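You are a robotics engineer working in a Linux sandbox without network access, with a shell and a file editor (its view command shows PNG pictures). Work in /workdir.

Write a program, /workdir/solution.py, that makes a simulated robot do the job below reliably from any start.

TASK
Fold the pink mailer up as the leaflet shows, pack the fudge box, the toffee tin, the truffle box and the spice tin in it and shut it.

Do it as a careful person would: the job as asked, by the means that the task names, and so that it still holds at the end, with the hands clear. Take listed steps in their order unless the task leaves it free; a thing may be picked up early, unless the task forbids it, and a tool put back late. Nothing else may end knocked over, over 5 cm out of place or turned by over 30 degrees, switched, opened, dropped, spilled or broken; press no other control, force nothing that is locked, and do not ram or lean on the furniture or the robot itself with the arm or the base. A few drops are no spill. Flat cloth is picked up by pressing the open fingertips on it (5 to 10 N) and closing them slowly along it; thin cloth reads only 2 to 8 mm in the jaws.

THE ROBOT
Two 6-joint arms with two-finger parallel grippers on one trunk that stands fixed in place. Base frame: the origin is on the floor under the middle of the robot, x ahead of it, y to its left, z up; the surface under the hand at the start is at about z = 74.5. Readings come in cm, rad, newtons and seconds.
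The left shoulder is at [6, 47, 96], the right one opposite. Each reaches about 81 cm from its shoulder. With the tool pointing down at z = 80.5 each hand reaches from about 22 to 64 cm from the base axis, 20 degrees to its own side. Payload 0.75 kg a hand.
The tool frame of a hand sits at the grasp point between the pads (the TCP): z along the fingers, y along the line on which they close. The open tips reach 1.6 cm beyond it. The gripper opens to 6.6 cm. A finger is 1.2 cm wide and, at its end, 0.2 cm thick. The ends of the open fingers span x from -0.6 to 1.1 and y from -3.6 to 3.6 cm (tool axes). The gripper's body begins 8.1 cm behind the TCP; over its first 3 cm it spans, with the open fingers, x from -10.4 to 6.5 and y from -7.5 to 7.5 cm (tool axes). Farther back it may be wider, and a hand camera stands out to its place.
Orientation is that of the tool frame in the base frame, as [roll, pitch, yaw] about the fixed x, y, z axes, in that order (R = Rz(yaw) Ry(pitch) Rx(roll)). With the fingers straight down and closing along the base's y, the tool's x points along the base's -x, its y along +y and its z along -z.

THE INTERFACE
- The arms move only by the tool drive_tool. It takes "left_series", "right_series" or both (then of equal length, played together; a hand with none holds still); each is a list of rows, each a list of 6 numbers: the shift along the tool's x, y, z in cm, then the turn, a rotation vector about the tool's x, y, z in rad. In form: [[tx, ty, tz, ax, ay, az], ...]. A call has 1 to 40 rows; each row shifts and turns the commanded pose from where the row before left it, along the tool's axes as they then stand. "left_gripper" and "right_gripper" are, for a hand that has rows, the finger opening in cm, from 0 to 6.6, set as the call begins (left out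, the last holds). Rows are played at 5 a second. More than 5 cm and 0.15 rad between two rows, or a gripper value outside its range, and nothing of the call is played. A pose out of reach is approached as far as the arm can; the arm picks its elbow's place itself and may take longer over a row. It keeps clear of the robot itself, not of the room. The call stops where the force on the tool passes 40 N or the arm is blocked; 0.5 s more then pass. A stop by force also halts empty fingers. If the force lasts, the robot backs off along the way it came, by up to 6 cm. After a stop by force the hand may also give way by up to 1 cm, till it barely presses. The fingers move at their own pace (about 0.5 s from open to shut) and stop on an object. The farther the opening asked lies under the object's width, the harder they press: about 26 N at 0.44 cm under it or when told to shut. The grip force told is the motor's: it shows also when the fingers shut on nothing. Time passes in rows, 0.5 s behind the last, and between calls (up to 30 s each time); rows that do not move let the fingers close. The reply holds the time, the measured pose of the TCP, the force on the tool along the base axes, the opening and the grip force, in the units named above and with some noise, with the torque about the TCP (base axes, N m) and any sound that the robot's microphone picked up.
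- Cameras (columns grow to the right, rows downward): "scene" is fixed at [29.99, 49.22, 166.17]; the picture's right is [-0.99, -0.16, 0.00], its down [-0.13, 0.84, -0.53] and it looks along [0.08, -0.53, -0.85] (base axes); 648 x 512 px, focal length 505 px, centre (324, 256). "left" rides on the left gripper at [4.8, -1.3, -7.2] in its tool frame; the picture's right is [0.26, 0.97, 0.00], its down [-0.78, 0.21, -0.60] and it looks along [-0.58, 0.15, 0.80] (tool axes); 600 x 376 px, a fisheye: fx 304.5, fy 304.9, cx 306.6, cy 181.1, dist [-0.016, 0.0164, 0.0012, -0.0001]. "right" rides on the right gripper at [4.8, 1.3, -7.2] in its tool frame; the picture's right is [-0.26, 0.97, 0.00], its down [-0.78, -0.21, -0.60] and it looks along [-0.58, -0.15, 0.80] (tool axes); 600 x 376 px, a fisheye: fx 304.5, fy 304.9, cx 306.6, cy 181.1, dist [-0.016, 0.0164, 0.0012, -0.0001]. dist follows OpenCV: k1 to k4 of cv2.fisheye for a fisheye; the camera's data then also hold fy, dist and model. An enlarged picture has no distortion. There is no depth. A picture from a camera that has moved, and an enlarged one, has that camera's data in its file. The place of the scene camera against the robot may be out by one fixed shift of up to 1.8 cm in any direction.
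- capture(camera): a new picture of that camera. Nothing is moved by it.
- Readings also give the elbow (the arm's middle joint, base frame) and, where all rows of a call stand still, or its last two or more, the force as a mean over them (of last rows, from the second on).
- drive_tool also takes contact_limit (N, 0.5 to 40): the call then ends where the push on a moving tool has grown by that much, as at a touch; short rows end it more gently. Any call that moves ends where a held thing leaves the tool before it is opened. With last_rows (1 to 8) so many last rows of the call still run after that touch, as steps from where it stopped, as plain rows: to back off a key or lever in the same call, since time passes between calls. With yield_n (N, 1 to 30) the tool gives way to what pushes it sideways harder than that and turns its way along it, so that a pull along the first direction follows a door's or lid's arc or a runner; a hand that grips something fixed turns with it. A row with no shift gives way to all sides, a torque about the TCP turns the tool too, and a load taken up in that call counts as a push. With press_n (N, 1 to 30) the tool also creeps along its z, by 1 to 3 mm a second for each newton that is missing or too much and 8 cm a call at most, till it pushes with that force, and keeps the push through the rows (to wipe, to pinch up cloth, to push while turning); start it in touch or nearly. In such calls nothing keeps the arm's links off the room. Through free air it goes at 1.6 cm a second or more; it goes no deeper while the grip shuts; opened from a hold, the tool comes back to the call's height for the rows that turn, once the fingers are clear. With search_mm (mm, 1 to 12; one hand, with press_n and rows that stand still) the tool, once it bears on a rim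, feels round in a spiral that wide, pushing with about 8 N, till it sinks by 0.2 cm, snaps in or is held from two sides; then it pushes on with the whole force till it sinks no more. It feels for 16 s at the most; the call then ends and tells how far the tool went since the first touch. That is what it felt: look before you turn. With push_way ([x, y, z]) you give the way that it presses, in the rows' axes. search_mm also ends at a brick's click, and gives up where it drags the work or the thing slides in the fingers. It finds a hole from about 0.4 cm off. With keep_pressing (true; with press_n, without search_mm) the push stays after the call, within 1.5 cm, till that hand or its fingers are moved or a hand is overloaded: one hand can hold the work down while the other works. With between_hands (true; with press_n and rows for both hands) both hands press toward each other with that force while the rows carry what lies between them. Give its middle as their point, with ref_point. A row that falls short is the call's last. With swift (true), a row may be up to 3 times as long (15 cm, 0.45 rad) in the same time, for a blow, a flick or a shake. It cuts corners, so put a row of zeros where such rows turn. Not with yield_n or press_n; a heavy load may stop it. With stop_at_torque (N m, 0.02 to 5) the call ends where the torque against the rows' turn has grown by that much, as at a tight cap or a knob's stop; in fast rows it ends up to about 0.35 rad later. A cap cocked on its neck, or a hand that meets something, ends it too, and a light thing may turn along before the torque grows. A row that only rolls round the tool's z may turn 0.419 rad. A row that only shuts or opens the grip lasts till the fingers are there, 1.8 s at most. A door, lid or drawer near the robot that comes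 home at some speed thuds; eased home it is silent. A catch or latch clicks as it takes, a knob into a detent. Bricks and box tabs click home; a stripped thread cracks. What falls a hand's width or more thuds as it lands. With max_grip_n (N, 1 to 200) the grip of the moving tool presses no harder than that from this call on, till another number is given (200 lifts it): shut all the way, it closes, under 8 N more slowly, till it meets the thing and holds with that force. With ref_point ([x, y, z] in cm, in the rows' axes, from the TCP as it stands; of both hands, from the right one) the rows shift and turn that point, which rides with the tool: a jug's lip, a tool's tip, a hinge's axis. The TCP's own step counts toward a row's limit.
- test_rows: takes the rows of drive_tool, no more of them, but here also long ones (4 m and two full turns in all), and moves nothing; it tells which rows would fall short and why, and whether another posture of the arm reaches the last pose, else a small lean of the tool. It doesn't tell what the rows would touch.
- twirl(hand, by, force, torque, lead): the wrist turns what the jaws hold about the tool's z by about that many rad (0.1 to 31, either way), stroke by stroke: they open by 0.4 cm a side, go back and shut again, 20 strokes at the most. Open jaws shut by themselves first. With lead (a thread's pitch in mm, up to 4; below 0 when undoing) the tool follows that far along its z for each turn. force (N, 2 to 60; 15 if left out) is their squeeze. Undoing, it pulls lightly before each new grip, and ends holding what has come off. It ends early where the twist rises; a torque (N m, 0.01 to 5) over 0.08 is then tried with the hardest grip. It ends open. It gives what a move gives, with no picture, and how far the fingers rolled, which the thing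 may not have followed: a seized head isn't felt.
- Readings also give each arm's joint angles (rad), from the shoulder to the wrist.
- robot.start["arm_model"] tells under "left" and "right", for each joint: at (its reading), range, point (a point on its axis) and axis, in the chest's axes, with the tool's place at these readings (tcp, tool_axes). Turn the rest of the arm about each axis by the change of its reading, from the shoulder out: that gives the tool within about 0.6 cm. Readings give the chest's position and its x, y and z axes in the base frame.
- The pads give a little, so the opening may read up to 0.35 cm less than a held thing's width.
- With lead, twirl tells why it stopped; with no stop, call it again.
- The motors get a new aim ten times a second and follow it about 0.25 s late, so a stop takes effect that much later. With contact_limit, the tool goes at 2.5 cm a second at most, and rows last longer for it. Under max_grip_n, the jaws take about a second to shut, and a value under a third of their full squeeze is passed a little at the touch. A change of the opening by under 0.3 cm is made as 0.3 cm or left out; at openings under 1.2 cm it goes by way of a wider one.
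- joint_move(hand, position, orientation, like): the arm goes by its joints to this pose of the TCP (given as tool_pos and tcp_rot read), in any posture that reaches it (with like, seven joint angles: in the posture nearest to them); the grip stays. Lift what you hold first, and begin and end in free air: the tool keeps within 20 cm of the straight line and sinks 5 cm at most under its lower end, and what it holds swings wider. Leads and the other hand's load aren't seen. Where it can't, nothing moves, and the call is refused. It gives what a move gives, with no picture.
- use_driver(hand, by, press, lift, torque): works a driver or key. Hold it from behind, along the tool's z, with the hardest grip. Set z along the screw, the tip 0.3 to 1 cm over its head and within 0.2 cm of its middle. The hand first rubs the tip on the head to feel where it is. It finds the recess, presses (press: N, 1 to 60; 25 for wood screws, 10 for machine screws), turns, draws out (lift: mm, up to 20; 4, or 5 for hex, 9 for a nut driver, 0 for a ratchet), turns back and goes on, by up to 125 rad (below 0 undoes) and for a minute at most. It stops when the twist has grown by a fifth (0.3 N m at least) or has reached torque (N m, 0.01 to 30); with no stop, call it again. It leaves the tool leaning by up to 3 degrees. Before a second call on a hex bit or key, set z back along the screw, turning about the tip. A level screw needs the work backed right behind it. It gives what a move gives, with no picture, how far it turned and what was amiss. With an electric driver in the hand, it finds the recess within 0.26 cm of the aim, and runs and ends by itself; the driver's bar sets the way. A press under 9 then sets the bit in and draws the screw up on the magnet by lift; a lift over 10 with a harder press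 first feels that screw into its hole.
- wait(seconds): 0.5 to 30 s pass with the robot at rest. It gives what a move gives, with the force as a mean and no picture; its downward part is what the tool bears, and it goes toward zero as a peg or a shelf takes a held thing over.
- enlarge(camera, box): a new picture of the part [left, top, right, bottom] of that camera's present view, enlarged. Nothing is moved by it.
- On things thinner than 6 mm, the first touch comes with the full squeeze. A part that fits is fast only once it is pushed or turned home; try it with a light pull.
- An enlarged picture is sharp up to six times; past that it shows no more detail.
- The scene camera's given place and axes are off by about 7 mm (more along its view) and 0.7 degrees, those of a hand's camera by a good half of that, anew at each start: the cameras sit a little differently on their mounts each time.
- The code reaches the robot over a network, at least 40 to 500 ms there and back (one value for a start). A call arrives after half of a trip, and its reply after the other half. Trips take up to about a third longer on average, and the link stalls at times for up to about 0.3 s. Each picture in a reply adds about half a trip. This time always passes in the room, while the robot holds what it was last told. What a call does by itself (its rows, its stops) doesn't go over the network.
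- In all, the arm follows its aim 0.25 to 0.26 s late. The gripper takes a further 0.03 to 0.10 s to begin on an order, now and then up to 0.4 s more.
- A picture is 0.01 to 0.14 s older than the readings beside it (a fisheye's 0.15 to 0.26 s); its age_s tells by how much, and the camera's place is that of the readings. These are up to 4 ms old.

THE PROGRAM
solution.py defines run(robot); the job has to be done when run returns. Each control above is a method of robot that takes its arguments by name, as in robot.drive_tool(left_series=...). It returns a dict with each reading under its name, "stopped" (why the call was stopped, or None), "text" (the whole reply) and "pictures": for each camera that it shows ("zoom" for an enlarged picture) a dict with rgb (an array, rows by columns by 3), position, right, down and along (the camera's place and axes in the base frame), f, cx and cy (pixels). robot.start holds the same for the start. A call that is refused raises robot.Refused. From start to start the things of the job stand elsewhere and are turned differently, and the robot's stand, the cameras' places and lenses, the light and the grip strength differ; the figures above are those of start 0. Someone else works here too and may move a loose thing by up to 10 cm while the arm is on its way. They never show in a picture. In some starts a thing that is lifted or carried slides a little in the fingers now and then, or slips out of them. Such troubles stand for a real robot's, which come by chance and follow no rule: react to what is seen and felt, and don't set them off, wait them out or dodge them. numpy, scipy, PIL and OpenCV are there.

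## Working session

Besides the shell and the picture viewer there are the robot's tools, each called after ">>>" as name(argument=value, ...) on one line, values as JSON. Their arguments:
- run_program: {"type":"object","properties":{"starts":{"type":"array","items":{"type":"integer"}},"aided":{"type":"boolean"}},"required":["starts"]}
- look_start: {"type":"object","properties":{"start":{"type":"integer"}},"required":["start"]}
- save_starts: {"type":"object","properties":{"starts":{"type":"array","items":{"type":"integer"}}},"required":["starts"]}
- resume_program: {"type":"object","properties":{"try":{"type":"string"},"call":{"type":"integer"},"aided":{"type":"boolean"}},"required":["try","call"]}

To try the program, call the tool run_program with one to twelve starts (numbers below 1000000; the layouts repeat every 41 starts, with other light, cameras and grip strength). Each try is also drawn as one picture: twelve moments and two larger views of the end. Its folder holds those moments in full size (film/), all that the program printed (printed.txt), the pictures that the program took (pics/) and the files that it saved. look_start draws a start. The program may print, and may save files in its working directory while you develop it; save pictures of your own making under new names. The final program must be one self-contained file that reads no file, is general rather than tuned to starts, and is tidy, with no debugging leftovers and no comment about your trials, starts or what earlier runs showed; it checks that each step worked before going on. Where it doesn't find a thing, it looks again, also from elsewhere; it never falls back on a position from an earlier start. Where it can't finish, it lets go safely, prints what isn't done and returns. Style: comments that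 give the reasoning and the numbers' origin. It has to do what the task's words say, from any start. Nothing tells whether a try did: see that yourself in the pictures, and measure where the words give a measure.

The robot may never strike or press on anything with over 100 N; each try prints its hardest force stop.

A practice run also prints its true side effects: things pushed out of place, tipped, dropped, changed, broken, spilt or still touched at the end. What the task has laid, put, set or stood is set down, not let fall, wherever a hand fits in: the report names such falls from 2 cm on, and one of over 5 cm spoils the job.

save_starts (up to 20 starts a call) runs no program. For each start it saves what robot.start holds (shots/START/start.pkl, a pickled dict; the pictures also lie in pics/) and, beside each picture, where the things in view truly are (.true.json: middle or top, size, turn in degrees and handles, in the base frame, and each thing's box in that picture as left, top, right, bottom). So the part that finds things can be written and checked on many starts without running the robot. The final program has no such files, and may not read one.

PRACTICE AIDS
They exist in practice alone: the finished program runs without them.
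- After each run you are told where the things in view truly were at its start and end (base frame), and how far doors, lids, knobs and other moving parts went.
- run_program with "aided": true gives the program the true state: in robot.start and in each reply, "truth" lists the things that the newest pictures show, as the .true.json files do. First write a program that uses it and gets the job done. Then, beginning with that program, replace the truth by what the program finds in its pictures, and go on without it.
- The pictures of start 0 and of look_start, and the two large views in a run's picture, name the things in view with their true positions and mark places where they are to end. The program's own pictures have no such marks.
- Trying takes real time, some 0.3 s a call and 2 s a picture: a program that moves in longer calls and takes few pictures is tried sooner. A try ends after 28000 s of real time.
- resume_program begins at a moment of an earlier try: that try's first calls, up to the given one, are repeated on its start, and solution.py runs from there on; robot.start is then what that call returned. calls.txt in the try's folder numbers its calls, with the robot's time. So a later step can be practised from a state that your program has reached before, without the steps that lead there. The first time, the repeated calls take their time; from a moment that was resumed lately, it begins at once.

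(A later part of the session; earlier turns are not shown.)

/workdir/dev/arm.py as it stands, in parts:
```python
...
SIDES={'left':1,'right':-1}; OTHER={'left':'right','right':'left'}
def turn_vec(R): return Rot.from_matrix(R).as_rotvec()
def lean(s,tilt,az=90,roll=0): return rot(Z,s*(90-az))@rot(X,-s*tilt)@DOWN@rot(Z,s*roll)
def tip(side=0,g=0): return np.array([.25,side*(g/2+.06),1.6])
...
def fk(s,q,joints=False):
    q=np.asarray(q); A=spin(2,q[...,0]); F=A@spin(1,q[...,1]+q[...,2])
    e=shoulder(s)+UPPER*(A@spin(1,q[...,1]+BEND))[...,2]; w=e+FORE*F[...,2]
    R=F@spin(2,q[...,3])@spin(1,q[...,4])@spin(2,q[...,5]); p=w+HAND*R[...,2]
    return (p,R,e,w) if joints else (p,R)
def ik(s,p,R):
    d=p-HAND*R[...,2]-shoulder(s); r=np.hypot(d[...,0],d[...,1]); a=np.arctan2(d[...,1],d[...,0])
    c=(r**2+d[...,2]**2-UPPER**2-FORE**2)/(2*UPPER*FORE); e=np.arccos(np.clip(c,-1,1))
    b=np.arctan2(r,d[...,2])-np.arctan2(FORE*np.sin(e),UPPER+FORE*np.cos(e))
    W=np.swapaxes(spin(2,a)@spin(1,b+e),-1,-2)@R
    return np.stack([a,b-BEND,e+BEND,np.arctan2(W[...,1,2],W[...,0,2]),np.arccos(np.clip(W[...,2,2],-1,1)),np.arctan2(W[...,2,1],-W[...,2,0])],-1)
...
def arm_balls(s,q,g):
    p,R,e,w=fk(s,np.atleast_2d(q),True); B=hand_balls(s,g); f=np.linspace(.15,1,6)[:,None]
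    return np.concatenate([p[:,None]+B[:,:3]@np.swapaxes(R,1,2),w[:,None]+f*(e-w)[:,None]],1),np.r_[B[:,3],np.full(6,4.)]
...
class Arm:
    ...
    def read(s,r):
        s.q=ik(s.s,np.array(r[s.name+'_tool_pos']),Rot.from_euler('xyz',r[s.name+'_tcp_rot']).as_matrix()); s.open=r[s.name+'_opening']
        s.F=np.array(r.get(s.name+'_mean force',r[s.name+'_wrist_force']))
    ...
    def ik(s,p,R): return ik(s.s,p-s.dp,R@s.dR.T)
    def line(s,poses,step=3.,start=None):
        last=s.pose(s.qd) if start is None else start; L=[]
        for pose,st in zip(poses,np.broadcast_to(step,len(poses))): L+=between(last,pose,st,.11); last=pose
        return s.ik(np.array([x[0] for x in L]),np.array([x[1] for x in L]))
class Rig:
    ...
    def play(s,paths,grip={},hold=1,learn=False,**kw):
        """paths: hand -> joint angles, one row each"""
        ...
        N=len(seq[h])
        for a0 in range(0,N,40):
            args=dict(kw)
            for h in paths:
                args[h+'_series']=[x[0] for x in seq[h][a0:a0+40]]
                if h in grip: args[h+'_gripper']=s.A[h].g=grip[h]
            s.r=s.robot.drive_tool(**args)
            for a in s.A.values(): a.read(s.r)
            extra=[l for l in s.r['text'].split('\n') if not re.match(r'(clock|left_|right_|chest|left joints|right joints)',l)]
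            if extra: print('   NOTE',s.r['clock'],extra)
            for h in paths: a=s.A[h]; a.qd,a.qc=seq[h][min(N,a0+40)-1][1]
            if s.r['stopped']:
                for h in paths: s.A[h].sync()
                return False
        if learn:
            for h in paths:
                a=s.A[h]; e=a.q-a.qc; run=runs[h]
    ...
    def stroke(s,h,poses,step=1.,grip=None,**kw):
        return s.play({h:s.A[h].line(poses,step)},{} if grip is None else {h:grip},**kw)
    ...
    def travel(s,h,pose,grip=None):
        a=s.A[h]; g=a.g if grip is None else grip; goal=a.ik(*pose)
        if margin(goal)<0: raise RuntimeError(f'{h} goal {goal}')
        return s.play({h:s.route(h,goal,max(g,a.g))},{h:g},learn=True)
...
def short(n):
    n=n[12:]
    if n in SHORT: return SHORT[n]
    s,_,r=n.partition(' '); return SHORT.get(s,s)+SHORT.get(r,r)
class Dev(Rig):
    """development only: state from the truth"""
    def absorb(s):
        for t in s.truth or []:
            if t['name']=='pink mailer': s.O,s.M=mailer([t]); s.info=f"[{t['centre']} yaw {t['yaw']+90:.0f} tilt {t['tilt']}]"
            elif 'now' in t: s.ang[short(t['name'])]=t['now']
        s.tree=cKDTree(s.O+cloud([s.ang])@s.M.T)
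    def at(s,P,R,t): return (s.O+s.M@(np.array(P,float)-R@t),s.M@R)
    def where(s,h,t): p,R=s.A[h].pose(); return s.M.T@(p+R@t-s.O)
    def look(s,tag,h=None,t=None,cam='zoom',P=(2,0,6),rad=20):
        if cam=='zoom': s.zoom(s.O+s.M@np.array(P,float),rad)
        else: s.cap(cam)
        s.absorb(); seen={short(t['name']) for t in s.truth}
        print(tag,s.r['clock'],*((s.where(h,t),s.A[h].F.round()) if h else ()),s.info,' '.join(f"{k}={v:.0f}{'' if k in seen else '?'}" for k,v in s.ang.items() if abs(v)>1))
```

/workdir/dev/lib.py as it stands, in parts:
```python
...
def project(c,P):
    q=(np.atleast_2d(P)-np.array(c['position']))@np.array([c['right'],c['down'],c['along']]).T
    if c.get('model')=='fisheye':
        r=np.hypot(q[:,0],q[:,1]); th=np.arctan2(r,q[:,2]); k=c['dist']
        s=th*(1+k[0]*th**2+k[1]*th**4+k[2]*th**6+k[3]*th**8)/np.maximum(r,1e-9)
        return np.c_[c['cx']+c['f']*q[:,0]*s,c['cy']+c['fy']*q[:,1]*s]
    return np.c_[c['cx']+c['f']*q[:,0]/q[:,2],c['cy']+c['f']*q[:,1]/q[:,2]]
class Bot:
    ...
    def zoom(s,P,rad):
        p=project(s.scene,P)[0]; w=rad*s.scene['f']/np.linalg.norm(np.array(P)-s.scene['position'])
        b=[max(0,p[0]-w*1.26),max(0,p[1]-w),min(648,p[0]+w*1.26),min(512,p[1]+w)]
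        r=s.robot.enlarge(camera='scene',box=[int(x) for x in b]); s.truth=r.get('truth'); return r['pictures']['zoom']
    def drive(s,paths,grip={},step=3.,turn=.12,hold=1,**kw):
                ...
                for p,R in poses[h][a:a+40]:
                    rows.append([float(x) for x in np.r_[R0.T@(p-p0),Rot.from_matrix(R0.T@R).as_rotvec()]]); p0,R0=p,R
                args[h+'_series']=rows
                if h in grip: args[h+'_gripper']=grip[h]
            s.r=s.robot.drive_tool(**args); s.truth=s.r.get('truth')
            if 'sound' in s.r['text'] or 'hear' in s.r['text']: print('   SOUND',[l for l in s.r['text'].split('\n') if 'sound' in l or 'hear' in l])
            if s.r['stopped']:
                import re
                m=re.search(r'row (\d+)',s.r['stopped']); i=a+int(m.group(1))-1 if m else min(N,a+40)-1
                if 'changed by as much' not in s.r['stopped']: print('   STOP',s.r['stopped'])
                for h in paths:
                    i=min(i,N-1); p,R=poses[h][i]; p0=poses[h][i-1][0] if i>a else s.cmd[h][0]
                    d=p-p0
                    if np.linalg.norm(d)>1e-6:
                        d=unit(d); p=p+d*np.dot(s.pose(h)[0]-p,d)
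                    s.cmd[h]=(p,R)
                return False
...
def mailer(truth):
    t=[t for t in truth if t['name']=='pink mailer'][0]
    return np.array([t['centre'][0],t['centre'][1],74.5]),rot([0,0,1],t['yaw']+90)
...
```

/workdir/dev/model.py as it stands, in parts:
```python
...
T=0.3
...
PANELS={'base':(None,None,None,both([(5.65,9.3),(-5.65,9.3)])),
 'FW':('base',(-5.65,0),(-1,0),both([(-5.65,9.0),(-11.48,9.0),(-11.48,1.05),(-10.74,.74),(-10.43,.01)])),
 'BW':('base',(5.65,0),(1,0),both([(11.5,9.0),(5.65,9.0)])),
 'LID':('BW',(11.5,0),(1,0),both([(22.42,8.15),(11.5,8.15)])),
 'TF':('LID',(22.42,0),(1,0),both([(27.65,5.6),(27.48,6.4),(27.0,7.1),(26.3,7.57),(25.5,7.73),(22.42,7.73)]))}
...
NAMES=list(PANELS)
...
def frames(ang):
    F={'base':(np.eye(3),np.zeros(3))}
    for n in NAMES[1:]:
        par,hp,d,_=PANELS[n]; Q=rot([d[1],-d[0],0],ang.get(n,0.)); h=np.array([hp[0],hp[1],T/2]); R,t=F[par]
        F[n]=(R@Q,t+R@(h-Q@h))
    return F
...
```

View /workdir/pics/a.png

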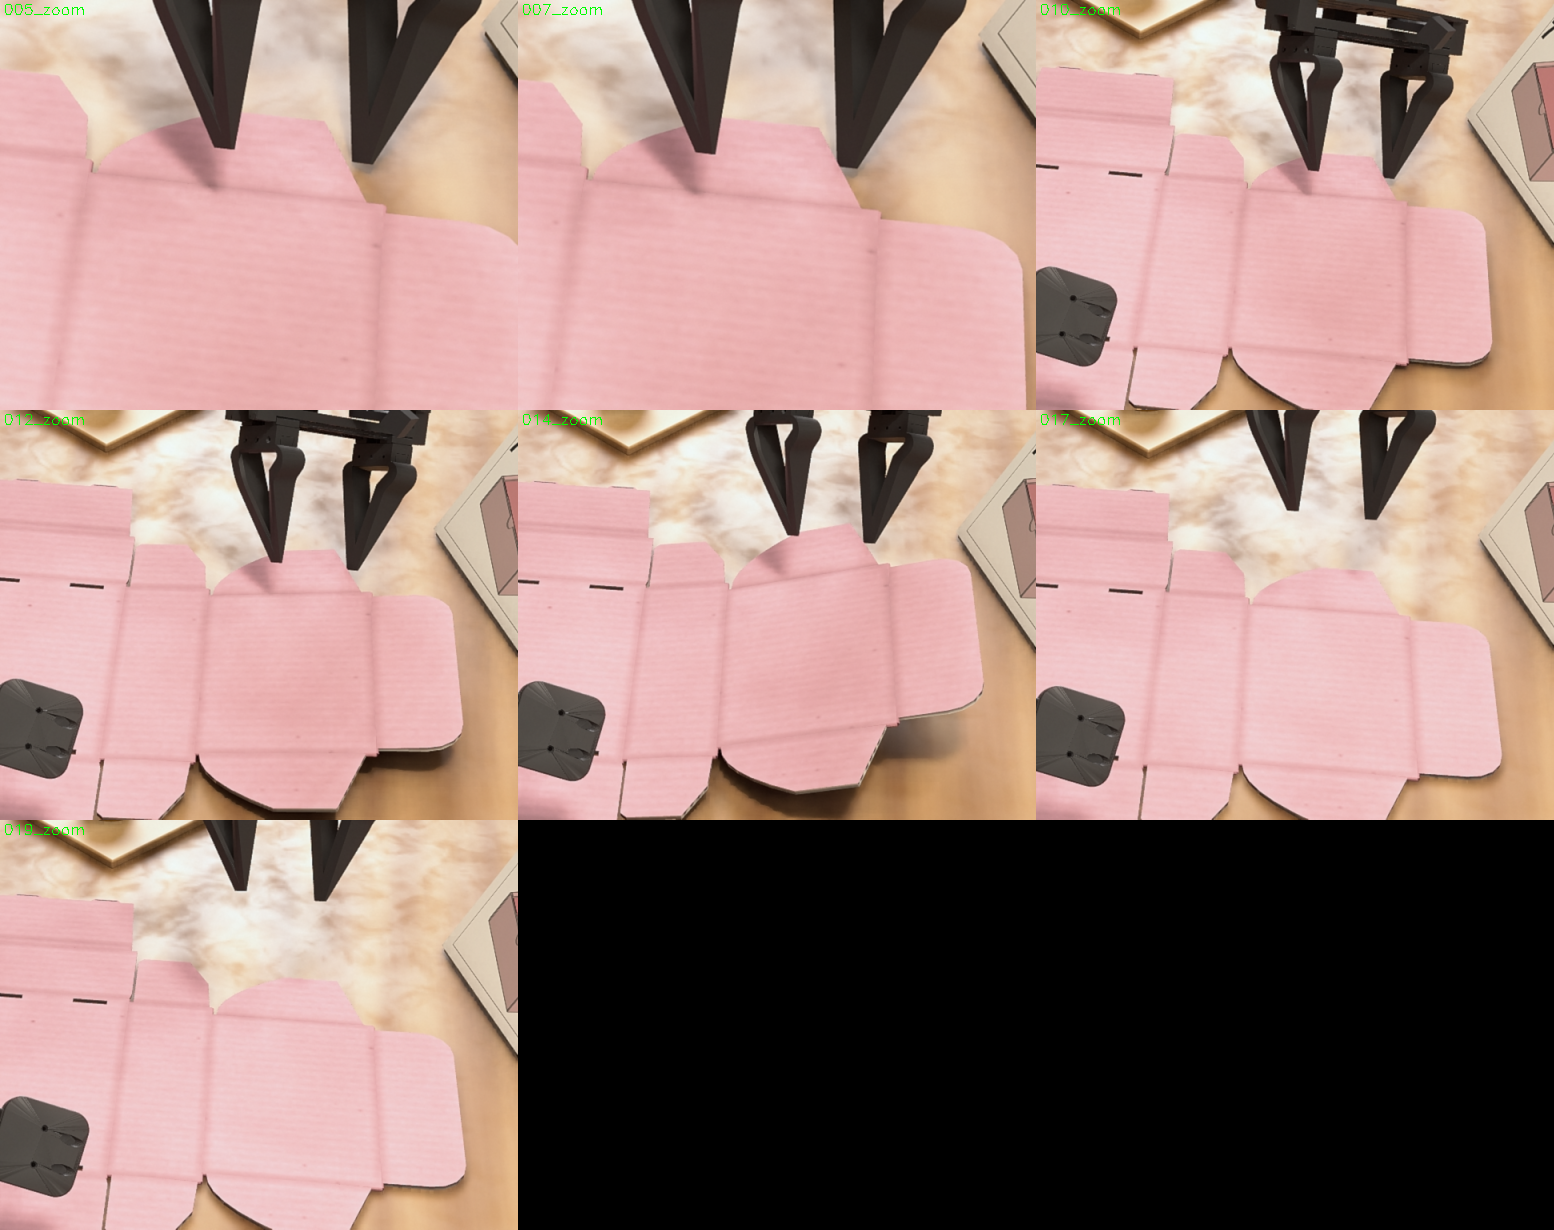

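```bash
cd /workdir; cat > /tmp/a.py <<'E'
from arm import *
d=pickle.load(open('dev/cal33.pkl','rb')); print(type(d), [ (type(x),len(x)) for x in (d.values() if isinstance(d,dict) else d)])
for x in (d.values() if isinstance(d,dict) else d):
    if isinstance(x,list): print(str(x[0])[:900])
E
tools/py /tmp/a.py
```

```text
<class 'dict'> [(<class 'dict'>, 24), (<class 'list'>, 7), (<class 'list'>, 126), (<class 'list'>, 18)]
{'position': array([ 43.91, -83.84, 142.41]), 'right': array([0.99, 0.13, 0.  ]), 'down': array([ 0.09, -0.68, -0.73]), 'along': array([-0.1 ,  0.72, -0.68]), 'f': 1225.6, 'cx': 231.0, 'cy': 321.6, 'age_s': 0.102, 'rgb': array([[[ 79,  77,  76],
        [ 79,  76,  77],
        [ 81,  79,  79],
        ...,
        [215, 181, 157],
        [213, 178, 154],
        [211, 176, 152]],

       [[ 78,  76,  76],
        [ 79,  77,  76],
        [ 80,  78,  78],
        ...,
        [216, 181, 157],
        [215, 180, 156],
        [213, 179, 154]],

       [[ 78,  75,  76],
        [ 78,  76,  75],
        [ 80,  77,  77],
        ...,
        [217, 182, 158],
        [216, 182, 157],
        [215, 180, 155]],

       ...,

       [[124, 118, 113],
        [123, 117, 112],
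        [122, 117, 112],
        ...,
        [214, 165, 116],
        [216, 165, 117],
        [215, 165, 116]],

      
('left', (array([37.45,  3.32, 89.12]), array([[-0.7 ,  0.68,  0.2 ],
       [ 0.42,  0.62, -0.66],
       [-0.58, -0.39, -0.72]])), {'stopped': None, 'text': "clock: 11.0\nleft_tool_pos: [37.21, 3.32, 89.52]\nleft_tcp_rot: [-2.651, 0.614, 2.604]\nleft_wrist_force: [-7.2, 8.5, 3.6]\nleft_mean force: [-7.11, 8.5, 2.69]\nleft_torque: [0.06, 0.18, -0.22]\nleft_opening: 6.61\nleft_gripper_force: 0.0\nleft_joint angles: [0.84, 0.38, 0.0, 1.822, 0.953, 0.377, -0.661]\nleft_elbow: [17.11, 34.61, 121.69]\nright_tool_pos: [24.63, -59.65, 99.78]\nright_tcp_rot: [3.124, 0.007, -3.141]\nright_wrist_force: [-1.8, 3.1, 2.1]\nright_mean force: [-2.18, 2.41, 1.35]\nright_torque: [0.03, 0.25, -0.03]\nright_opening: 6.61\nright_gripper_force: 0.0\nright_joint angles: [-0.613, -0.419, 0.0, 2.194, 0.017, 1.372, -0.616]\nright_elbow: [0.5, -43.11, 125.79]\nleft joints allow a turn about the tool's z of: [2.2
('left', {'position': array([31.51,  9.42, 92.54]), 'right': array([ 0.48,  0.71, -0.52]), 'down': array([0.57, 0.2 , 0.8 ]), 'along': array([ 0.67, -0.68, -0.31]), 'f': 304.5, 'cx': 306.6, 'cy': 181.1, 'fy': 304.9, 'dist': array([-0.02,  0.02,  0.  , -0.  ]), 'model': 'fisheye', 'age_s': 0.181, 'rgb': array([[[  0,   0,   0],
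        [  3,   2,   1],
        [  4,   3,   2],
        ...,
        [224, 178, 126],
        [213, 170, 123],
        [117,  79,  37]],

       [[  1,   1,   1],
        [  2,   2,   2],
        [  2,   2,   2],
        ...,
        [224, 178, 126],
        [223, 178, 128],
        [212, 170, 122]],

       [[  0,   0,   0],
        [  2,   2,   1],
        [  2,   1,   1],
        ...,
        [224, 177, 125],
        [224, 177, 125],
        [224, 178, 127]],

       ...,

       [[  0,   0,   0],
        [  1,   0,   0],
        [  1,   0,   1],
        ...,
```

```bash
cd /workdir; cat > /tmp/a.py <<'E'
from arm import *
np.set_printoptions(precision=3)
def jac(s,q):
    p,R=fk(s,q); P,Rs=fk(s,q+1e-5*np.eye(6)); return np.r_[(P-p).T/100,turn_vec(Rs@R.T).T]/1e-5
for f in('cal33','cal35'):
  d=pickle.load(open(f'dev/{f}.pkl','rb')); log=list(d.values())[2]
  for h,s in SIDES.items():
    E=[];TQ=[]
    for hh,cmd,r in log:
        if hh!=h: continue
        a=Arm(h,r); qc=ik(s,*cmd); E.append(qc-a.q); TQ.append(jac(s,a.q).T@np.r_[a.F,r[h+'_torque']])
    E=np.array(E);TQ=np.array(TQ); ok=np.abs(E).max(1)<.06; E=E[ok];TQ=TQ[ok]
    print(f,h,len(E))
    for j in range(6):
        A=np.c_[E[:,j],np.ones(len(E))]; c=np.linalg.lstsq(A,TQ[:,j],rcond=None)[0]; print('  j',j,'K',c,'res',np.std(TQ[:,j]-A@c).round(3),'tq range',np.percentile(TQ[:,j],[5,95]))
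E
tools/py /tmp/a.py
```

```text
cal33 left 63
  j 0 K [-65.123   0.042] res 0.885 tq range [-1.236  1.447]
  j 1 K [-34.614   0.481] res 1.55 tq range [-1.945  3.313]
  j 2 K [-380.12     2.077] res 1.757 tq range [-4.37   5.071]
  j 3 K [-1.173  0.055] res 0.252 tq range [-0.345  0.519]
  j 4 K [116.083   0.636] res 2.114 tq range [-3.384  3.473]
  j 5 K [1.328 0.001] res 0.049 tq range [-0.07  0.07]
cal33 right 59
  j 0 K [-0.443  0.204] res 1.128 tq range [-1.553  2.081]
  j 1 K [-19.281   0.811] res 1.551 tq range [-2.177  2.99 ]
  j 2 K [-61.853  -0.522] res 3.217 tq range [-3.989  5.318]
  j 3 K [45.759 -0.087] res 0.373 tq range [-0.656  0.549]
  j 4 K [44.271  0.313] res 2.103 tq range [-2.815  3.406]
  j 5 K [ 0.487 -0.002] res 0.046 tq range [-0.069  0.071]
cal35 left 63
  j 0 K [-117.546   -0.017] res 0.823 tq range [-1.305  1.459]
  j 1 K [-39.741   0.07 ] res 1.347 tq range [-1.744  3.025]
  j 2 K [-260.306    1.98 ] res 1.832 tq range [-3.66   4.384]
  j 3 K [2.751 0.079] res 0.241 tq range [-0.296  0.522]
  j 4 K [62.793  0.27 ] res 1.781 tq range [-2.855  2.951]
  j 5 K [ 1.625 -0.013] res 0.051 tq range [-0.08   0.081]
cal35 right 14
  j 0 K [89.593  0.175] res 0.638 tq range [-1.022  0.879]
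  j 1 K [-7.888  0.909] res 1.639 tq range [-1.845  3.06 ]
  j 2 K [-401.003    1.57 ] res 1.573 tq range [-3.747  5.714]
  j 3 K [25.372 -0.   ] res 0.295 tq range [-0.451  0.346]
  j 4 K [228.208   1.587] res 1.961 tq range [-2.372  3.6  ]
  j 5 K [ 8.246 -0.005] res 0.047 tq range [-0.089  0.058]
```

```bash
cd /workdir; cat > solution.py <<'E'
import sys; sys.path.insert(0,'/workdir/dev')
from arm import *
def run(robot):
    b=Dev(robot); b.absorb(); log=[]
    def rec(h,tag):
        a=b.A[h]; log.append((h,tag,a.q.copy(),a.qc.copy(),a.F.copy(),np.array(b.r[h+'_torque'])))
    for h,P,R in(('left',(33,22,74.5),lean(1,10,120)),('right',(50,-22,74.5),lean(-1,35,100))):
        P=np.array(P); at=lambda d,Q=np.eye(3):(P+d-Q@R@tip(),Q@R)
        b.travel(h,at(3*Z),0); b.stroke(h,[at(1.5*Z)],.7,hold=3); rec(h,'free')
        for z in(-.3,-.7,-1.1):
            b.stroke(h,[at(z*Z)],.5,hold=3); rec(h,z)
        for d in(X,-X,Y,-Y):
            b.stroke(h,[at(-1.1*Z+.6*d)],.5,hold=3); rec(h,str(d))
        b.stroke(h,[at(4*Z)],1)
        # what the arm keeps clear of
    pickle.dump(log,open('/workdir/dev/stiff.pkl','wb'))
    h='right'; a=b.A[h]; b.travel(h,(np.array([36,-12,84.]),lean(-1,38,90,180)))
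    for tilt,az,roll in((38,90,180),(38,90,0),(45,60,180),(38,90,90)):
      R=lean(-1,tilt,az,roll); b.travel(h,(np.array([38,-12,88.]),R))
      for z in(76,80,84):
        p0,R0=fk(a.s,a.qc); L=[(np.array([38,-12,z]),R)]+[(np.array([x,-12,z]),R) for x in np.arange(37,14,-1.)]; rows=[]
        for p,R1 in L: rows.append([float(x) for x in np.r_[R0.T@(p-p0),turn_vec(R0.T@R1)]]); p0,R0=p,R1
        r=robot.test_rows(right_series=rows); m=re.search(r'row (\d+)',r['text']); k=int(m.group(1))-1 if m else -1
        P,rad=arm_balls(a.s,a.ik(*L[k]),0); d=np.hypot(np.maximum(P[0,:,0]-18,0),np.maximum(P[0,:,2]-81.3,0))-rad
        print(tilt,az,roll,z,L[k][0],'gap',d.min().round(1),P[0,d.argmin()],rad[d.argmin()],r['text'][:160].replace('\n',' '))
E
cat > /tmp/a.py <<'E'
from arm import *
np.set_printoptions(precision=2)
def jac(s,q):
    p,R=fk(s,q); P,Rs=fk(s,q+1e-5*np.eye(6)); return np.r_[(P-p).T/100,turn_vec(Rs@R.T).T]/1e-5
for h,tag,q,qc,F,Tq in pickle.load(open('dev/stiff.pkl','rb')):
    p,R=fk(SIDES[h],q); print(h[0],tag,p+R@tip(),((qc-q)*1e3).round(),-jac(SIDES[h],q).T@np.r_[F,Tq],F.round())
E
```

```text
(no output)
```

>>> run_program(starts=[5], aided=true)

```text
start 5: the program crashed; ended at 42 s after 21 calls; force stops 3, the hardest at 44 N; side effects: none; picture: runs/014_start5/film.png
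truly, at the start (base frame, cm): pink mailer middle [33.4, -2.4, 74.6], turned -93.0 degrees; fudge box middle [41.5, 40.4, 76.3], turned 143.0 degrees; pink mailer inside top [33.8, -2.4, 74.8], turned -93.0 degrees; toffee tin middle [35.6, 33.6, 76.3], turned 132.0 degrees; truffle box middle [34.4, -45.9, 76.3], turned 6.0 degrees; spice tin middle [34.0, -36.9, 76.3], turned -5.0 degrees; pink mailer left outer wall middle [34.2, 9.8, 74.6], turned to -0.0 degrees (shut 90.0, open 0.0); pink mailer left wall top middle [34.4, 13.1, 74.6], turned to 0.0 degrees (shut 90.0, open 0.0); pink mailer left inner wall middle [34.6, 16.2, 74.6], turned to 0.0 degrees (shut 90.0, open 0.0); pink mailer left front ear middle [25.7, 9.6, 74.6], turned to -0.0 degrees (shut 90.0, open 0.0); pink mailer left back ear middle [42.5, 8.6, 74.6], turned to 0.0 degrees (shut 90.0, open 0.0); pink mailer right inner wall middle [32.3, -21.0, 74.6], turned to 0.0 degrees (shut 90.0, open 0.0); pink mailer right wall top middle [32.5, -17.8, 74.6], turned to 0.0 degrees (shut 90.0, open 0.0); pink mailer front wall middle [24.9, -1.9, 74.6], turned to 0.0 degrees (shut 90.0, open 0.0); pink mailer back wall middle [42.0, -2.9, 74.6], turned to -0.0 degrees (shut 90.0, open 0.0); pink mailer right outer wall middle [32.7, -14.6, 74.6], turned to -0.0 degrees (shut 90.0, open 0.0)
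truly, at the end (base frame, cm): pink mailer middle [33.4, -2.4, 74.6], turned -93.0 degrees; fudge box middle [41.5, 40.4, 76.3], turned 143.0 degrees; pink mailer inside top [33.8, -2.4, 74.8], turned -93.0 degrees; toffee tin middle [35.6, 33.6, 76.3], turned 132.0 degrees; truffle box middle [34.4, -45.9, 76.3], turned 6.0 degrees; spice tin middle [34.0, -36.9, 76.3], turned -5.0 degrees; pink mailer left inner wall middle [34.6, 16.2, 74.6], turned to 0.0 degrees (shut 90.0, open 0.0); pink mailer right outer wall middle [32.7, -14.6, 74.6], turned to -0.0 degrees (shut 90.0, open 0.0); pink mailer left wall top middle [34.4, 13.1, 74.6], turned to 0.0 degrees (shut 90.0, open 0.0); pink mailer right back ear middle [41.1, -14.4, 74.6], turned to 0.0 degrees (shut 90.0, open 0.0); pink mailer right wall top middle [32.5, -17.8, 74.6], turned to 0.0 degrees (shut 90.0, open 0.0); pink mailer left outer wall middle [34.2, 9.8, 74.6], turned to -0.0 degrees (shut 90.0, open 0.0); pink mailer right inner wall middle [32.3, -21.0, 74.6], turned to 0.0 degrees (shut 90.0, open 0.0); pink mailer back wall middle [42.0, -2.9, 74.6], turned to -0.0 degrees (shut 90.0, open 0.0); pink mailer right front ear middle [24.3, -13.3, 74.6], turned to -0.0 degrees (shut 90.0, open 0.0); pink mailer left front ear middle [25.7, 9.6, 74.6], turned to -0.0 degrees (shut 90.0, open 0.0)
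truly, parts that move: pink mailer left outer wall turns from 90 (shut) to 0 (open) degrees: -0 at the start, -0 to -0 on the way, -0 at the end; pink mailer left wall top turns from 90 (shut) to 0 (open) degrees: 0 at the start, 0 to 0 on the way, 0 at the end; pink mailer left inner wall turns from 90 (shut) to 0 (open) degrees: 0 at the start, 0 to 0 on the way, 0 at the end; pink mailer left front ear turns from 90 (shut) to 0 (open) degrees: -0 at the start, -0 to -0 on the way, -0 at the end; pink mailer left back ear turns from 90 (shut) to 0 (open) degrees: 0 at the start, 0 to 0 on the way, 0 at the end; pink mailer right inner wall turns from 90 (shut) to 0 (open) degrees: 0 at the start, 0 to 0 on the way, 0 at the end; pink mailer right wall top turns from 90 (shut) to 0 (open) degrees: 0 at the start, 0 to 0 on the way, 0 at the end; pink mailer front wall turns from 90 (shut) to 0 (open) degrees: 0 at the start, 0 to 0 on the way, 0 at the end
   NOTE 9.3 ['stops so far: 1, the hardest at 40 N', 'stopped in row 4 (left hand): the force on the tool passed its limit at 40 N (the readings are from after the stop); the commanded pose is now the measured one']
   NOTE 10.7 ['stops so far: 2, the hardest at 44 N', 'stopped in row 4 (left hand): the force on the tool passed its limit at 44 N (the readings are from after the stop); the commanded pose is now the measured one']
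   NOTE 12.6 ['stops so far: 2, the hardest at 44 N']
   NOTE 14.3 ['stops so far: 2, the hardest at 44 N']
   NOTE 15.6 ['stops so far: 3, the hardest at 44 N', 'stopped in row 4 (left hand): the force on the tool passed its limit at 40 N (the readings are from after the stop); the commanded pose is now the measured one']
   NOTE 17.4 ['stops so far: 3, the hardest at 44 N']
   NOTE 19.9 ['stops so far: 3, the hardest at 44 N']
   NOTE 21.6 ['stops so far: 3, the hardest at 44 N']
   NOTE 23.7 ['stops so far: 3, the hardest at 44 N']
   NOTE 25.2 ['stops so far: 3, the hardest at 44 N']
   NOTE 26.7 ['stops so far: 3, the hardest at 44 N']
   NOTE 28.4 ['stops so far: 3, the hardest at 44 N']
   NOTE 30.4 ['stops so far: 3, the hardest at 44 N']
   NOTE 32.0 ['stops so far: 3, the hardest at 44 N']
   NOTE 34.0 ['stops so far: 3, the hardest at 44 N']
   NOTE 36.1 ['stops so far: 3, the hardest at 44 N']
   NOTE 42.0 ['stops so far: 3, the hardest at 44 N']
Traceback (most recent call last):
  File "solution.py", line 19, in run
    R=lean(-1,tilt,az,roll); b.travel(h,(np.array([38,-12,88.]),R))
                             ~~~~~~~~^^^^^^^^^^^^^^^^^^^^^^^^^^^^^^
  File "/workdir/dev/arm.py", line 146, in travel
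    if margin(goal)<0: raise RuntimeError(f'{h} goal {goal}')
                       ^^^^^^^^^^^^^^^^^^^^^^^^^^^^^^^^^^^^^^
RuntimeError: right goal [0.62 0.34 1.9  0.9  0.7  3.11]
```

```bash
cd /workdir; tools/py /tmp/a.py
```

```text
l free [33.01 21.97 76.1 ] [ 2. 13.  1.  9.  1. -7.] [ 0.09  1.3   0.21  0.12 -0.39  0.02] [-1.  1.  4.]
l -0.3 [32.87 22.11 74.55] [  2.  20.   4.   1. -14.   1.] [-0.16  3.92  0.43 -0.07 -1.21 -0.06] [-2.  3. 14.]
l -0.7 [32.88 22.1  74.55] [  1.  31.  -0.  -0. -25.   3.] [-0.04  4.52 -3.39 -0.23 -3.17  0.04] [-12.  11.  21.]
l -1.1 [32.84 22.   74.61] [0. 0. 0. 0. 0. 0.] [-0.46  7.78 -3.27 -0.25 -3.89  0.02] [-15.  15.  32.]
l [1. 0. 0.] [32.94 22.11 74.53] [0. 0. 0. 0. 0. 0.] [-0.46  3.09  3.63  0.14  0.92 -0.05] [ 6. -3.  6.]
l [-1. -0. -0.] [32.96 22.1  74.52] [-15.  38.  13. -11. -23.   3.] [-2.8  11.6   3.9  -0.41 -1.16 -0.01] [ 2.  9. 36.]
l [0. 1. 0.] [33.   22.14 74.51] [ 14.  38.  -2.  -3. -18.  24.] [ 2.2   5.42 -3.56  0.57 -3.75  0.12] [-17.   7.  25.]
l [-0. -1. -0.] [32.94 22.11 74.51] [0. 0. 0. 0. 0. 0.] [-0.5   3.16  3.28  0.07  0.72 -0.04] [ 5. -2.  7.]
r free [ 49.93 -21.91  75.98] [ -4.   4.  -3.  -4. -10.  -2.] [-1.89 -0.31 -3.72  0.6  -2.87  0.03] [-12.  -3.   5.]
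r -0.3 [ 49.96 -21.97  74.39] [ -3.   9.  -3.  -1. -13.  -5.] [-1.81  0.58 -3.97  0.69 -3.27  0.04] [-15.  -4.   8.]
r -0.7 [ 50.01 -21.95  74.38] [ -3.  18.  -6.  -0. -15.  -7.] [-1.17  2.75 -3.77  0.66 -3.87 -0.  ] [-17.  -7.  14.]
r -1.1 [ 50.07 -21.91  74.35] [ -2.  24.  -5.  -2. -21.  -6.] [-0.8   4.9  -2.74  0.35 -3.96 -0.04] [-17.  -8.  18.]
r [1. 0. 0.] [ 50.32 -21.83  74.34] [ -4.  26. -10.  -9. -21.  -2.] [-1.87  4.15 -5.59  0.66 -5.72 -0.09] [-27. -10.  20.]
r [-1. -0. -0.] [ 50.13 -21.83  74.4 ] [  7. -17.  23.  -9.  -9.  -7.] [ 3.19  2.77  6.25 -1.05  3.21  0.  ] [19.  3. -2.]
r [0. 1. 0.] [ 50.16 -21.83  74.36] [ 14.  29. -10.   1. -14.   0.] [ 1.18  4.58 -4.54  1.06 -4.52 -0.13] [-22. -14.  20.]
r [-0. -1. -0.] [ 50.11 -21.87  74.39] [-13. -16.  19. -16. -11.  -9.] [ 0.12  2.54  4.96 -1.43  2.14 -0.03] [13.  7. -1.]
```

```bash
cd /workdir; cat > /tmp/a.py <<'E'
from arm import *
S=4; tiles=[]
for k in range(20):
    tr={}
    for c in('scene','left','right'):
        f=f'shots/{k}/pics/000_{c}.true.json'
        if os.path.exists(f):
            d=json.load(open(f))
            for t in (d if isinstance(d,list) else d['things']): tr[t['name']]=t
    st=pickle.load(open(f'shots/{k}/start.pkl','rb')); c=st['pictures']['scene']
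    xs,ys=np.meshgrid(np.arange(78,8,-1/S),np.arange(58,-58,-1/S),indexing='ij'); p=project(c,np.c_[xs.ravel(),ys.ravel(),np.full(xs.size,74.9)]).reshape(*xs.shape,2).astype(np.float32)
    im=cv2.remap(c['rgb'][:,:,::-1],p[...,0],p[...,1],cv2.INTER_LINEAR)
    O,M=mailer(tr.values()); px=lambda P:np.c_[(58-P[:,1])*S,(78-P[:,0])*S].astype(np.int32)
    for n in NAMES:
        poly=np.c_[PANELS[n][3],np.zeros(len(PANELS[n][3]))]; cv2.polylines(im,[px(O+poly@M.T)],True,(255,0,255),1)
        if n not in('BW','LID','TF','LWG','RWG','LBE','RBE'): cv2.polylines(im,[px(np.array([35,O[1],0])+poly)],True,(0,160,0),1)
    cv2.line(im,(0,60*S),(116*S,60*S),(255,255,0),1); cv2.putText(im,f'{k} {O[:2]}',(3,14),0,.5,(0,255,0),2); tiles.append(im)
cv2.imwrite('pics/a.png',np.vstack([np.hstack(tiles[i:i+4]) for i in range(0,20,4)]))
E
tools/py /tmp/a.py
```

```text
(no output)
```

View /workdir/pics/a.png

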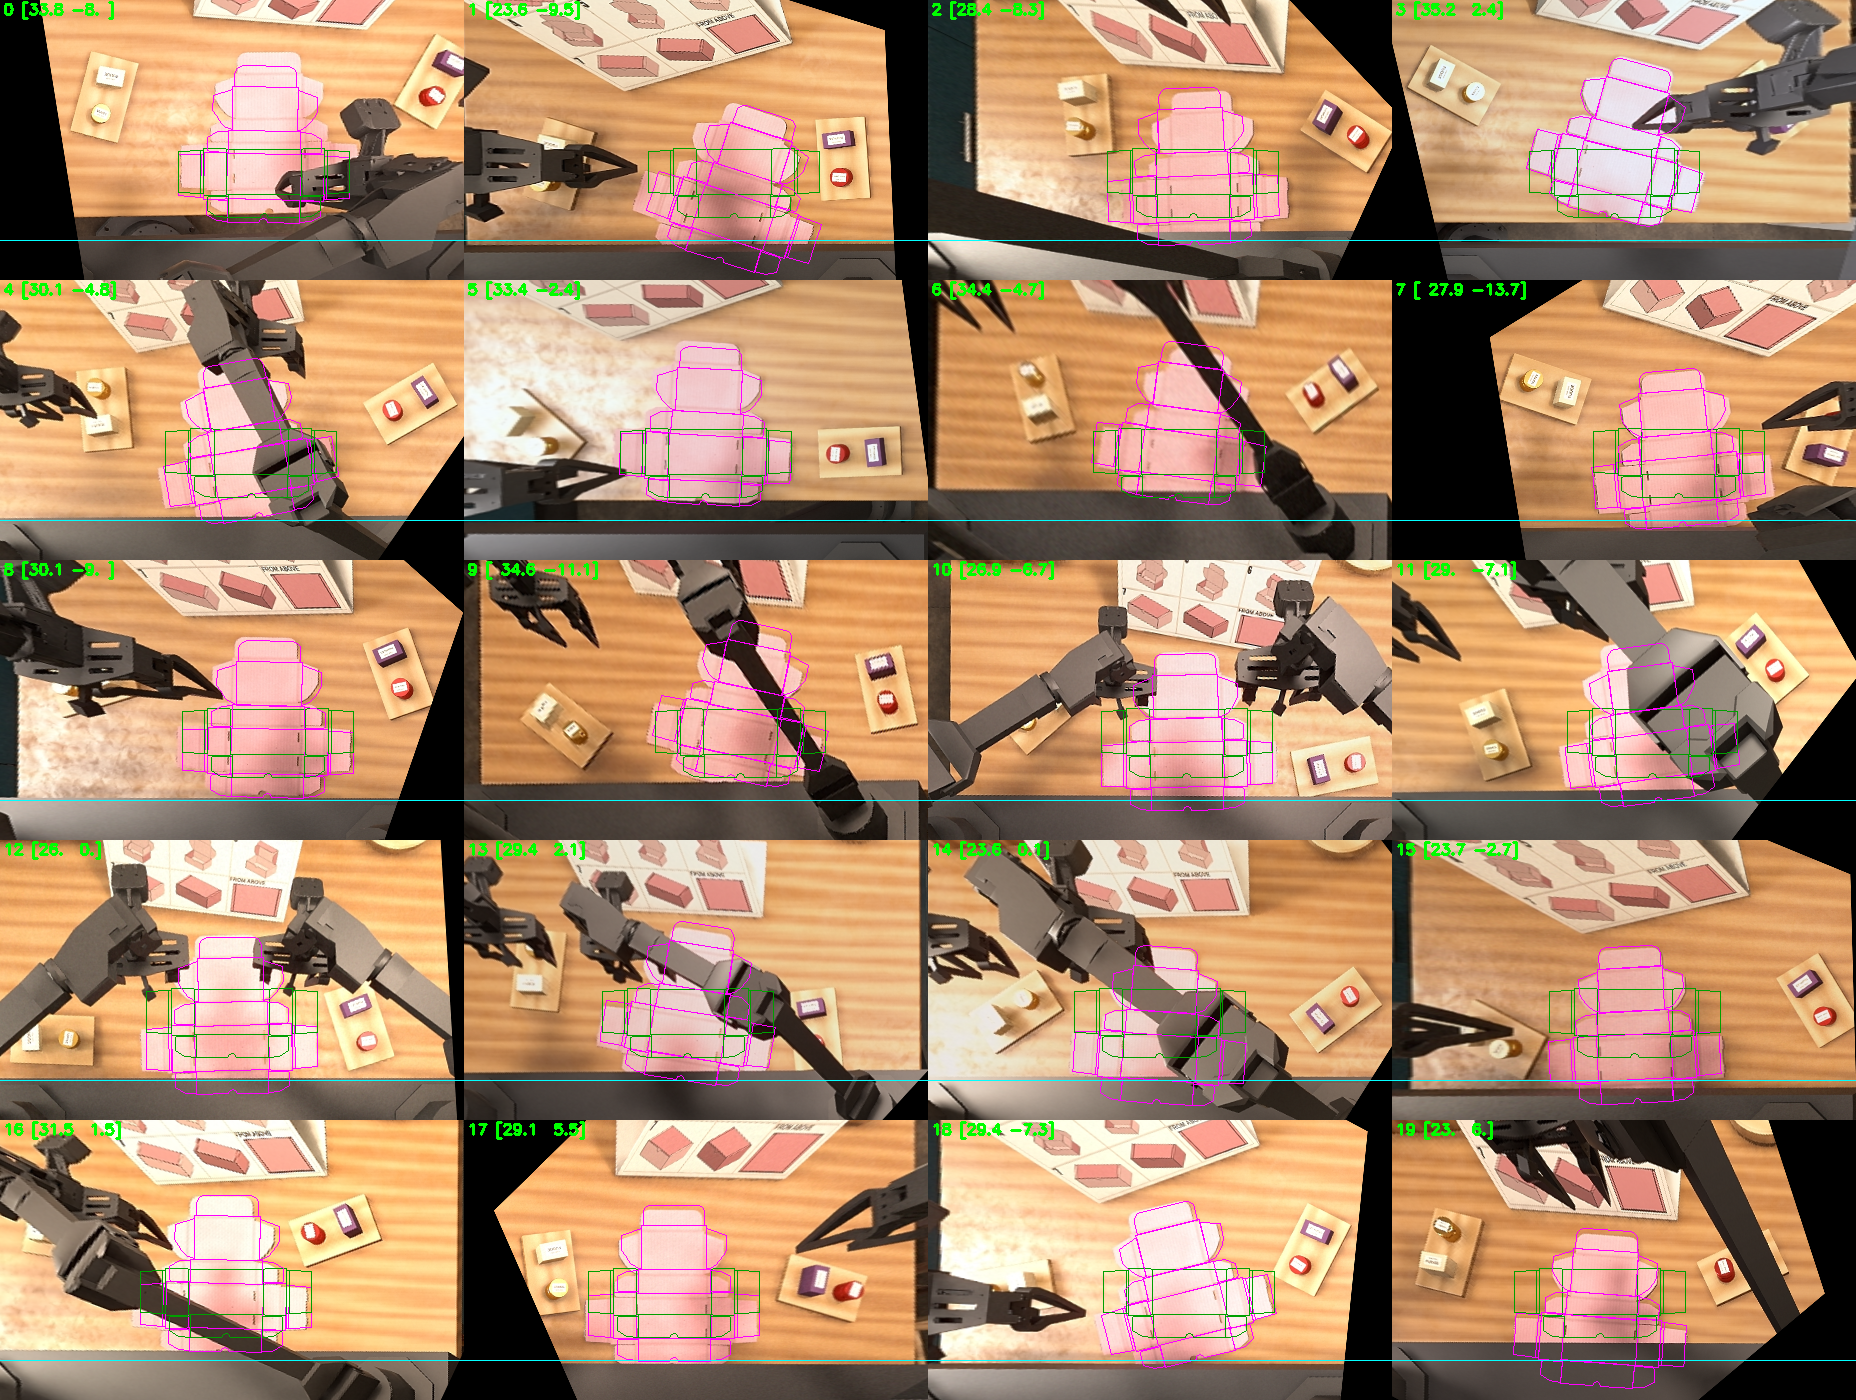

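```bash
cd /workdir; sed -i "s/if not re.match(r'(clock|left_/if not re.match(r'(stops so far|clock|left_/" dev/arm.py
python3 - <<'E'
s=open('/workdir/dev/arm.py').read()
s=s.replace("""    def look(s,tag,h=None,t=None,cam='zoom',P=(2,0,6),rad=20):
        if cam=='zoom': s.zoom(s.O+s.M@np.array(P,float),rad)
        else: s.cap(cam)
        s.absorb(); seen={short(t['name']) for t in s.truth}
""","""    def on(s,n,ang,P): R,t=frames(ang)[n]; return R@np.array(P,float)+t
    def look(s,tag,h=None,t=None,cam='zoom',P=(2,0,6),rad=20,keep=False):
        if cam=='zoom': s.zoom(s.O+s.M@np.array(P,float),rad)
        else: s.cap(cam)
        O,M=s.O,s.M; s.absorb(); seen={short(t['name']) for t in s.truth}
        if keep: s.O,s.M=O,M
""")
open('/workdir/dev/arm.py','w').write(s)
E
cat > solution.py <<'E'
import sys; sys.path.insert(0,'/workdir/dev')
from arm import *
def run(robot):
    b=Dev(robot); b.absorb(); at=b.at
    Rh=lean(-1,25,100,180); Rl=lean(1,35,90,0); t=tip(1,6.6); H=np.array([0,-3,0])
    b.travel('right',at(H+3*Z,Rh,tip()),0); b.travel('left',at((23.2,9.8,3),Rl,t),6.6)
    b.play({'right':b.A['right'].line([at(H+1*Z,Rh,tip()),at(H-.7*Z,Rh,tip())],.6),'left':b.A['left'].line([at((23.2,9.8,-.3),Rl,t)],.6)})
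    print(b.where('right',tip()),b.A['right'].F); look=lambda tag,**k:b.look(tag,'left',t,**k); look('down',P=(20,10,0),rad=8); z=b.where('left',t)[2]
    C=np.array([21.6,7.5,0])
    b.stroke('left',[at(C+(z-.2)*Z,Rl,t)],.3); look('in',P=(20,10,0),rad=8,keep=True)
    for th in(4,10,18,26,34,45):
        la=min(th,10); P=b.on('LID',{'BW':th,'LID':la},C+z*Z)
        b.stroke('left',[at(P,rot(Y,-th/3)@Rl,t)],.5); look(str((th,P)),P=(13,2,3),rad=16,keep=True)
    b.stroke('left',[at(P+[2,4,0],rot(Y,-th/3)@Rl,t)],1); look('off',P=(13,2,3),rad=16)
E
```

```text
(no output)
```

>>> run_program(starts=[5], aided=true)

```text
start 5: the program crashed; ended at 6 s after 1 calls; force stops 0; side effects: none; picture: runs/015_start5/film.png
truly, at the start (base frame, cm): pink mailer middle [33.4, -2.4, 74.6], turned -93.0 degrees; fudge box middle [41.5, 40.4, 76.3], turned 143.0 degrees; pink mailer inside top [33.8, -2.4, 74.8], turned -93.0 degrees; toffee tin middle [35.6, 33.6, 76.3], turned 132.0 degrees; truffle box middle [34.4, -45.9, 76.3], turned 6.0 degrees; spice tin middle [34.0, -36.9, 76.3], turned -5.0 degrees; pink mailer left outer wall middle [34.2, 9.8, 74.6], turned to -0.0 degrees (shut 90.0, open 0.0); pink mailer left wall top middle [34.4, 13.1, 74.6], turned to 0.0 degrees (shut 90.0, open 0.0); pink mailer left inner wall middle [34.6, 16.2, 74.6], turned to 0.0 degrees (shut 90.0, open 0.0); pink mailer left front ear middle [25.7, 9.6, 74.6], turned to -0.0 degrees (shut 90.0, open 0.0); pink mailer left back ear middle [42.5, 8.6, 74.6], turned to 0.0 degrees (shut 90.0, open 0.0); pink mailer right inner wall middle [32.3, -21.0, 74.6], turned to 0.0 degrees (shut 90.0, open 0.0); pink mailer right wall top middle [32.5, -17.8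, 74.6], turned to 0.0 degrees (shut 90.0, open 0.0); pink mailer front wall middle [24.9, -1.9, 74.6], turned to 0.0 degrees (shut 90.0, open 0.0); pink mailer back wall middle [42.0, -2.9, 74.6], turned to -0.0 degrees (shut 90.0, open 0.0); pink mailer right outer wall middle [32.7, -14.6, 74.6], turned to -0.0 degrees (shut 90.0, open 0.0)
truly, at the end (base frame, cm): pink mailer middle [33.4, -2.4, 74.6], turned -93.0 degrees; fudge box middle [41.5, 40.4, 76.3], turned 143.0 degrees; pink mailer inside top [33.8, -2.4, 74.8], turned -93.0 degrees; toffee tin middle [35.6, 33.6, 76.3], turned 132.0 degrees; truffle box middle [34.4, -45.9, 76.3], turned 6.0 degrees; spice tin middle [34.0, -36.9, 76.3], turned -5.0 degrees; pink mailer right outer wall middle [32.7, -14.6, 74.6], turned to -0.0 degrees (shut 90.0, open 0.0); pink mailer back wall middle [42.0, -2.9, 74.6], turned to -0.0 degrees (shut 90.0, open 0.0); pink mailer front wall middle [24.9, -1.9, 74.6], turned to 0.0 degrees (shut 90.0, open 0.0); pink mailer right back ear middle [41.1, -14.4, 74.6], turned to 0.0 degrees (shut 90.0, open 0.0); pink mailer right front ear middle [24.3, -13.3, 74.6], turned to -0.0 degrees (shut 90.0, open 0.0); pink mailer right wall top middle [32.5, -17.8, 74.6], turned to 0.0 degrees (shut 90.0, open 0.0); pink mailer right inner wall middle [32.3, -21.0, 74.6], turned to 0.0 degrees (shut 90.0, open 0.0); pink mailer left outer wall middle [34.2, 9.8, 74.6], turned to -0.0 degrees (shut 90.0, open 0.0); pink mailer lid middle [50.3, -3.4, 74.6], turned to -0.0 degrees (shut 90.0, open 0.0); pink mailer left back ear middle [42.5, 8.6, 74.6], turned to 0.0 degrees (shut 90.0, open 0.0)
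truly, parts that move: pink mailer left outer wall turns from 90 (shut) to 0 (open) degrees: -0 at the start, -0 to -0 on the way, -0 at the end; pink mailer left wall top turns from 90 (shut) to 0 (open) degrees: 0 at the start, 0 to 0 on the way, 0 at the end; pink mailer left inner wall turns from 90 (shut) to 0 (open) degrees: 0 at the start, 0 to 0 on the way, 0 at the end; pink mailer left front ear turns from 90 (shut) to 0 (open) degrees: -0 at the start, -0 to -0 on the way, -0 at the end; pink mailer left back ear turns from 90 (shut) to 0 (open) degrees: 0 at the start, 0 to 0 on the way, 0 at the end; pink mailer right inner wall turns from 90 (shut) to 0 (open) degrees: 0 at the start, 0 to 0 on the way, 0 at the end; pink mailer right wall top turns from 90 (shut) to 0 (open) degrees: 0 at the start, 0 to 0 on the way, 0 at the end; pink mailer front wall turns from 90 (shut) to 0 (open) degrees: 0 at the start, 0 to 0 on the way, 0 at the end
Traceback (most recent call last):
  File "solution.py", line 6, in run
    b.travel('right',at(H+3*Z,Rh,tip()),0); b.travel('left',at((23.2,9.8,3),Rl,t),6.6)
                                            ~~~~~~~~^^^^^^^^^^^^^^^^^^^^^^^^^^^^^^^^^^
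  File "/workdir/dev/arm.py", line 146, in travel
    if margin(goal)<0: raise RuntimeError(f'{h} goal {goal}')
                       ^^^^^^^^^^^^^^^^^^^^^^^^^^^^^^^^^^^^^^
RuntimeError: left goal [-0.54  1.31  0.29 -0.56  1.27 -0.4 ]
```

```bash
cd /workdir; cat > tools/dry.py <<'E'
# kinematic dry run: dry.py START|state.pkl  (no physics; catches reach and coding errors)
import sys,pickle,json,runpy,glob,numpy as np
from scipy.spatial.transform import Rotation as Rot
class Mock:
    class Refused(Exception): pass
    def __init__(s,k):
        if k.endswith('.pkl'): s.start=pickle.load(open(k,'rb'))
        else:
            s.start=pickle.load(open(f'/workdir/shots/{k}/start.pkl','rb')); tr={}
            for f in glob.glob(f'/workdir/shots/{k}/pics/*.true.json'):
                d=json.load(open(f))
                for t in (d if isinstance(d,list) else d['things']): tr[t['name']]=t
            s.start['truth']=list(tr.values())
        s.r={**s.start,'text':'clock','stopped':None}; s.pics=pickle.load(open('/workdir/shots/5/start.pkl','rb'))['pictures']; s.pics.update(s.start['pictures'])
    def drive_tool(s,**k):
        s.r=dict(s.r)
        for h in('left','right'):
            if h+'_series' in k:
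                p=np.array(s.r[h+'_tool_pos']); R=Rot.from_euler('xyz',s.r[h+'_tcp_rot']).as_matrix(); n=len(k[h+'_series'])
                for row in k[h+'_series']: p=p+R@row[:3]; R=R@Rot.from_rotvec(row[3:]).as_matrix()
                s.r[h+'_tool_pos']=list(p); s.r[h+'_tcp_rot']=list(Rot.from_matrix(R).as_euler('xyz'))
                if h+'_gripper' in k: s.r[h+'_opening']=k[h+'_gripper']
        s.r['clock']=round(s.r['clock']+n/5+.8,1); return s.r
    def wait(s,seconds): return s.r
    def capture(s,camera): return {**s.r,'pictures':s.pics}
    def enlarge(s,camera,box): return {**s.r,'pictures':{'zoom':s.pics[camera]}}
import os; os.chdir('/tmp'); m=Mock(sys.argv[1]); runpy.run_path('/workdir/solution.py')['run'](m); print('dry ok',m.r['clock'])
E
sed -i 's/Rl=lean(1,35,90,0)/Rl=lean(1,39,78,0)/' solution.py; tools/py tools/dry.py 5 2>&1 | tail -2
```

```text
off 28.4 [17.98 11.63 13.51] [-0.  0.  0.] [[33.4, -2.4, 74.6] yaw -3 tilt 0] 
dry ok 28.4
```

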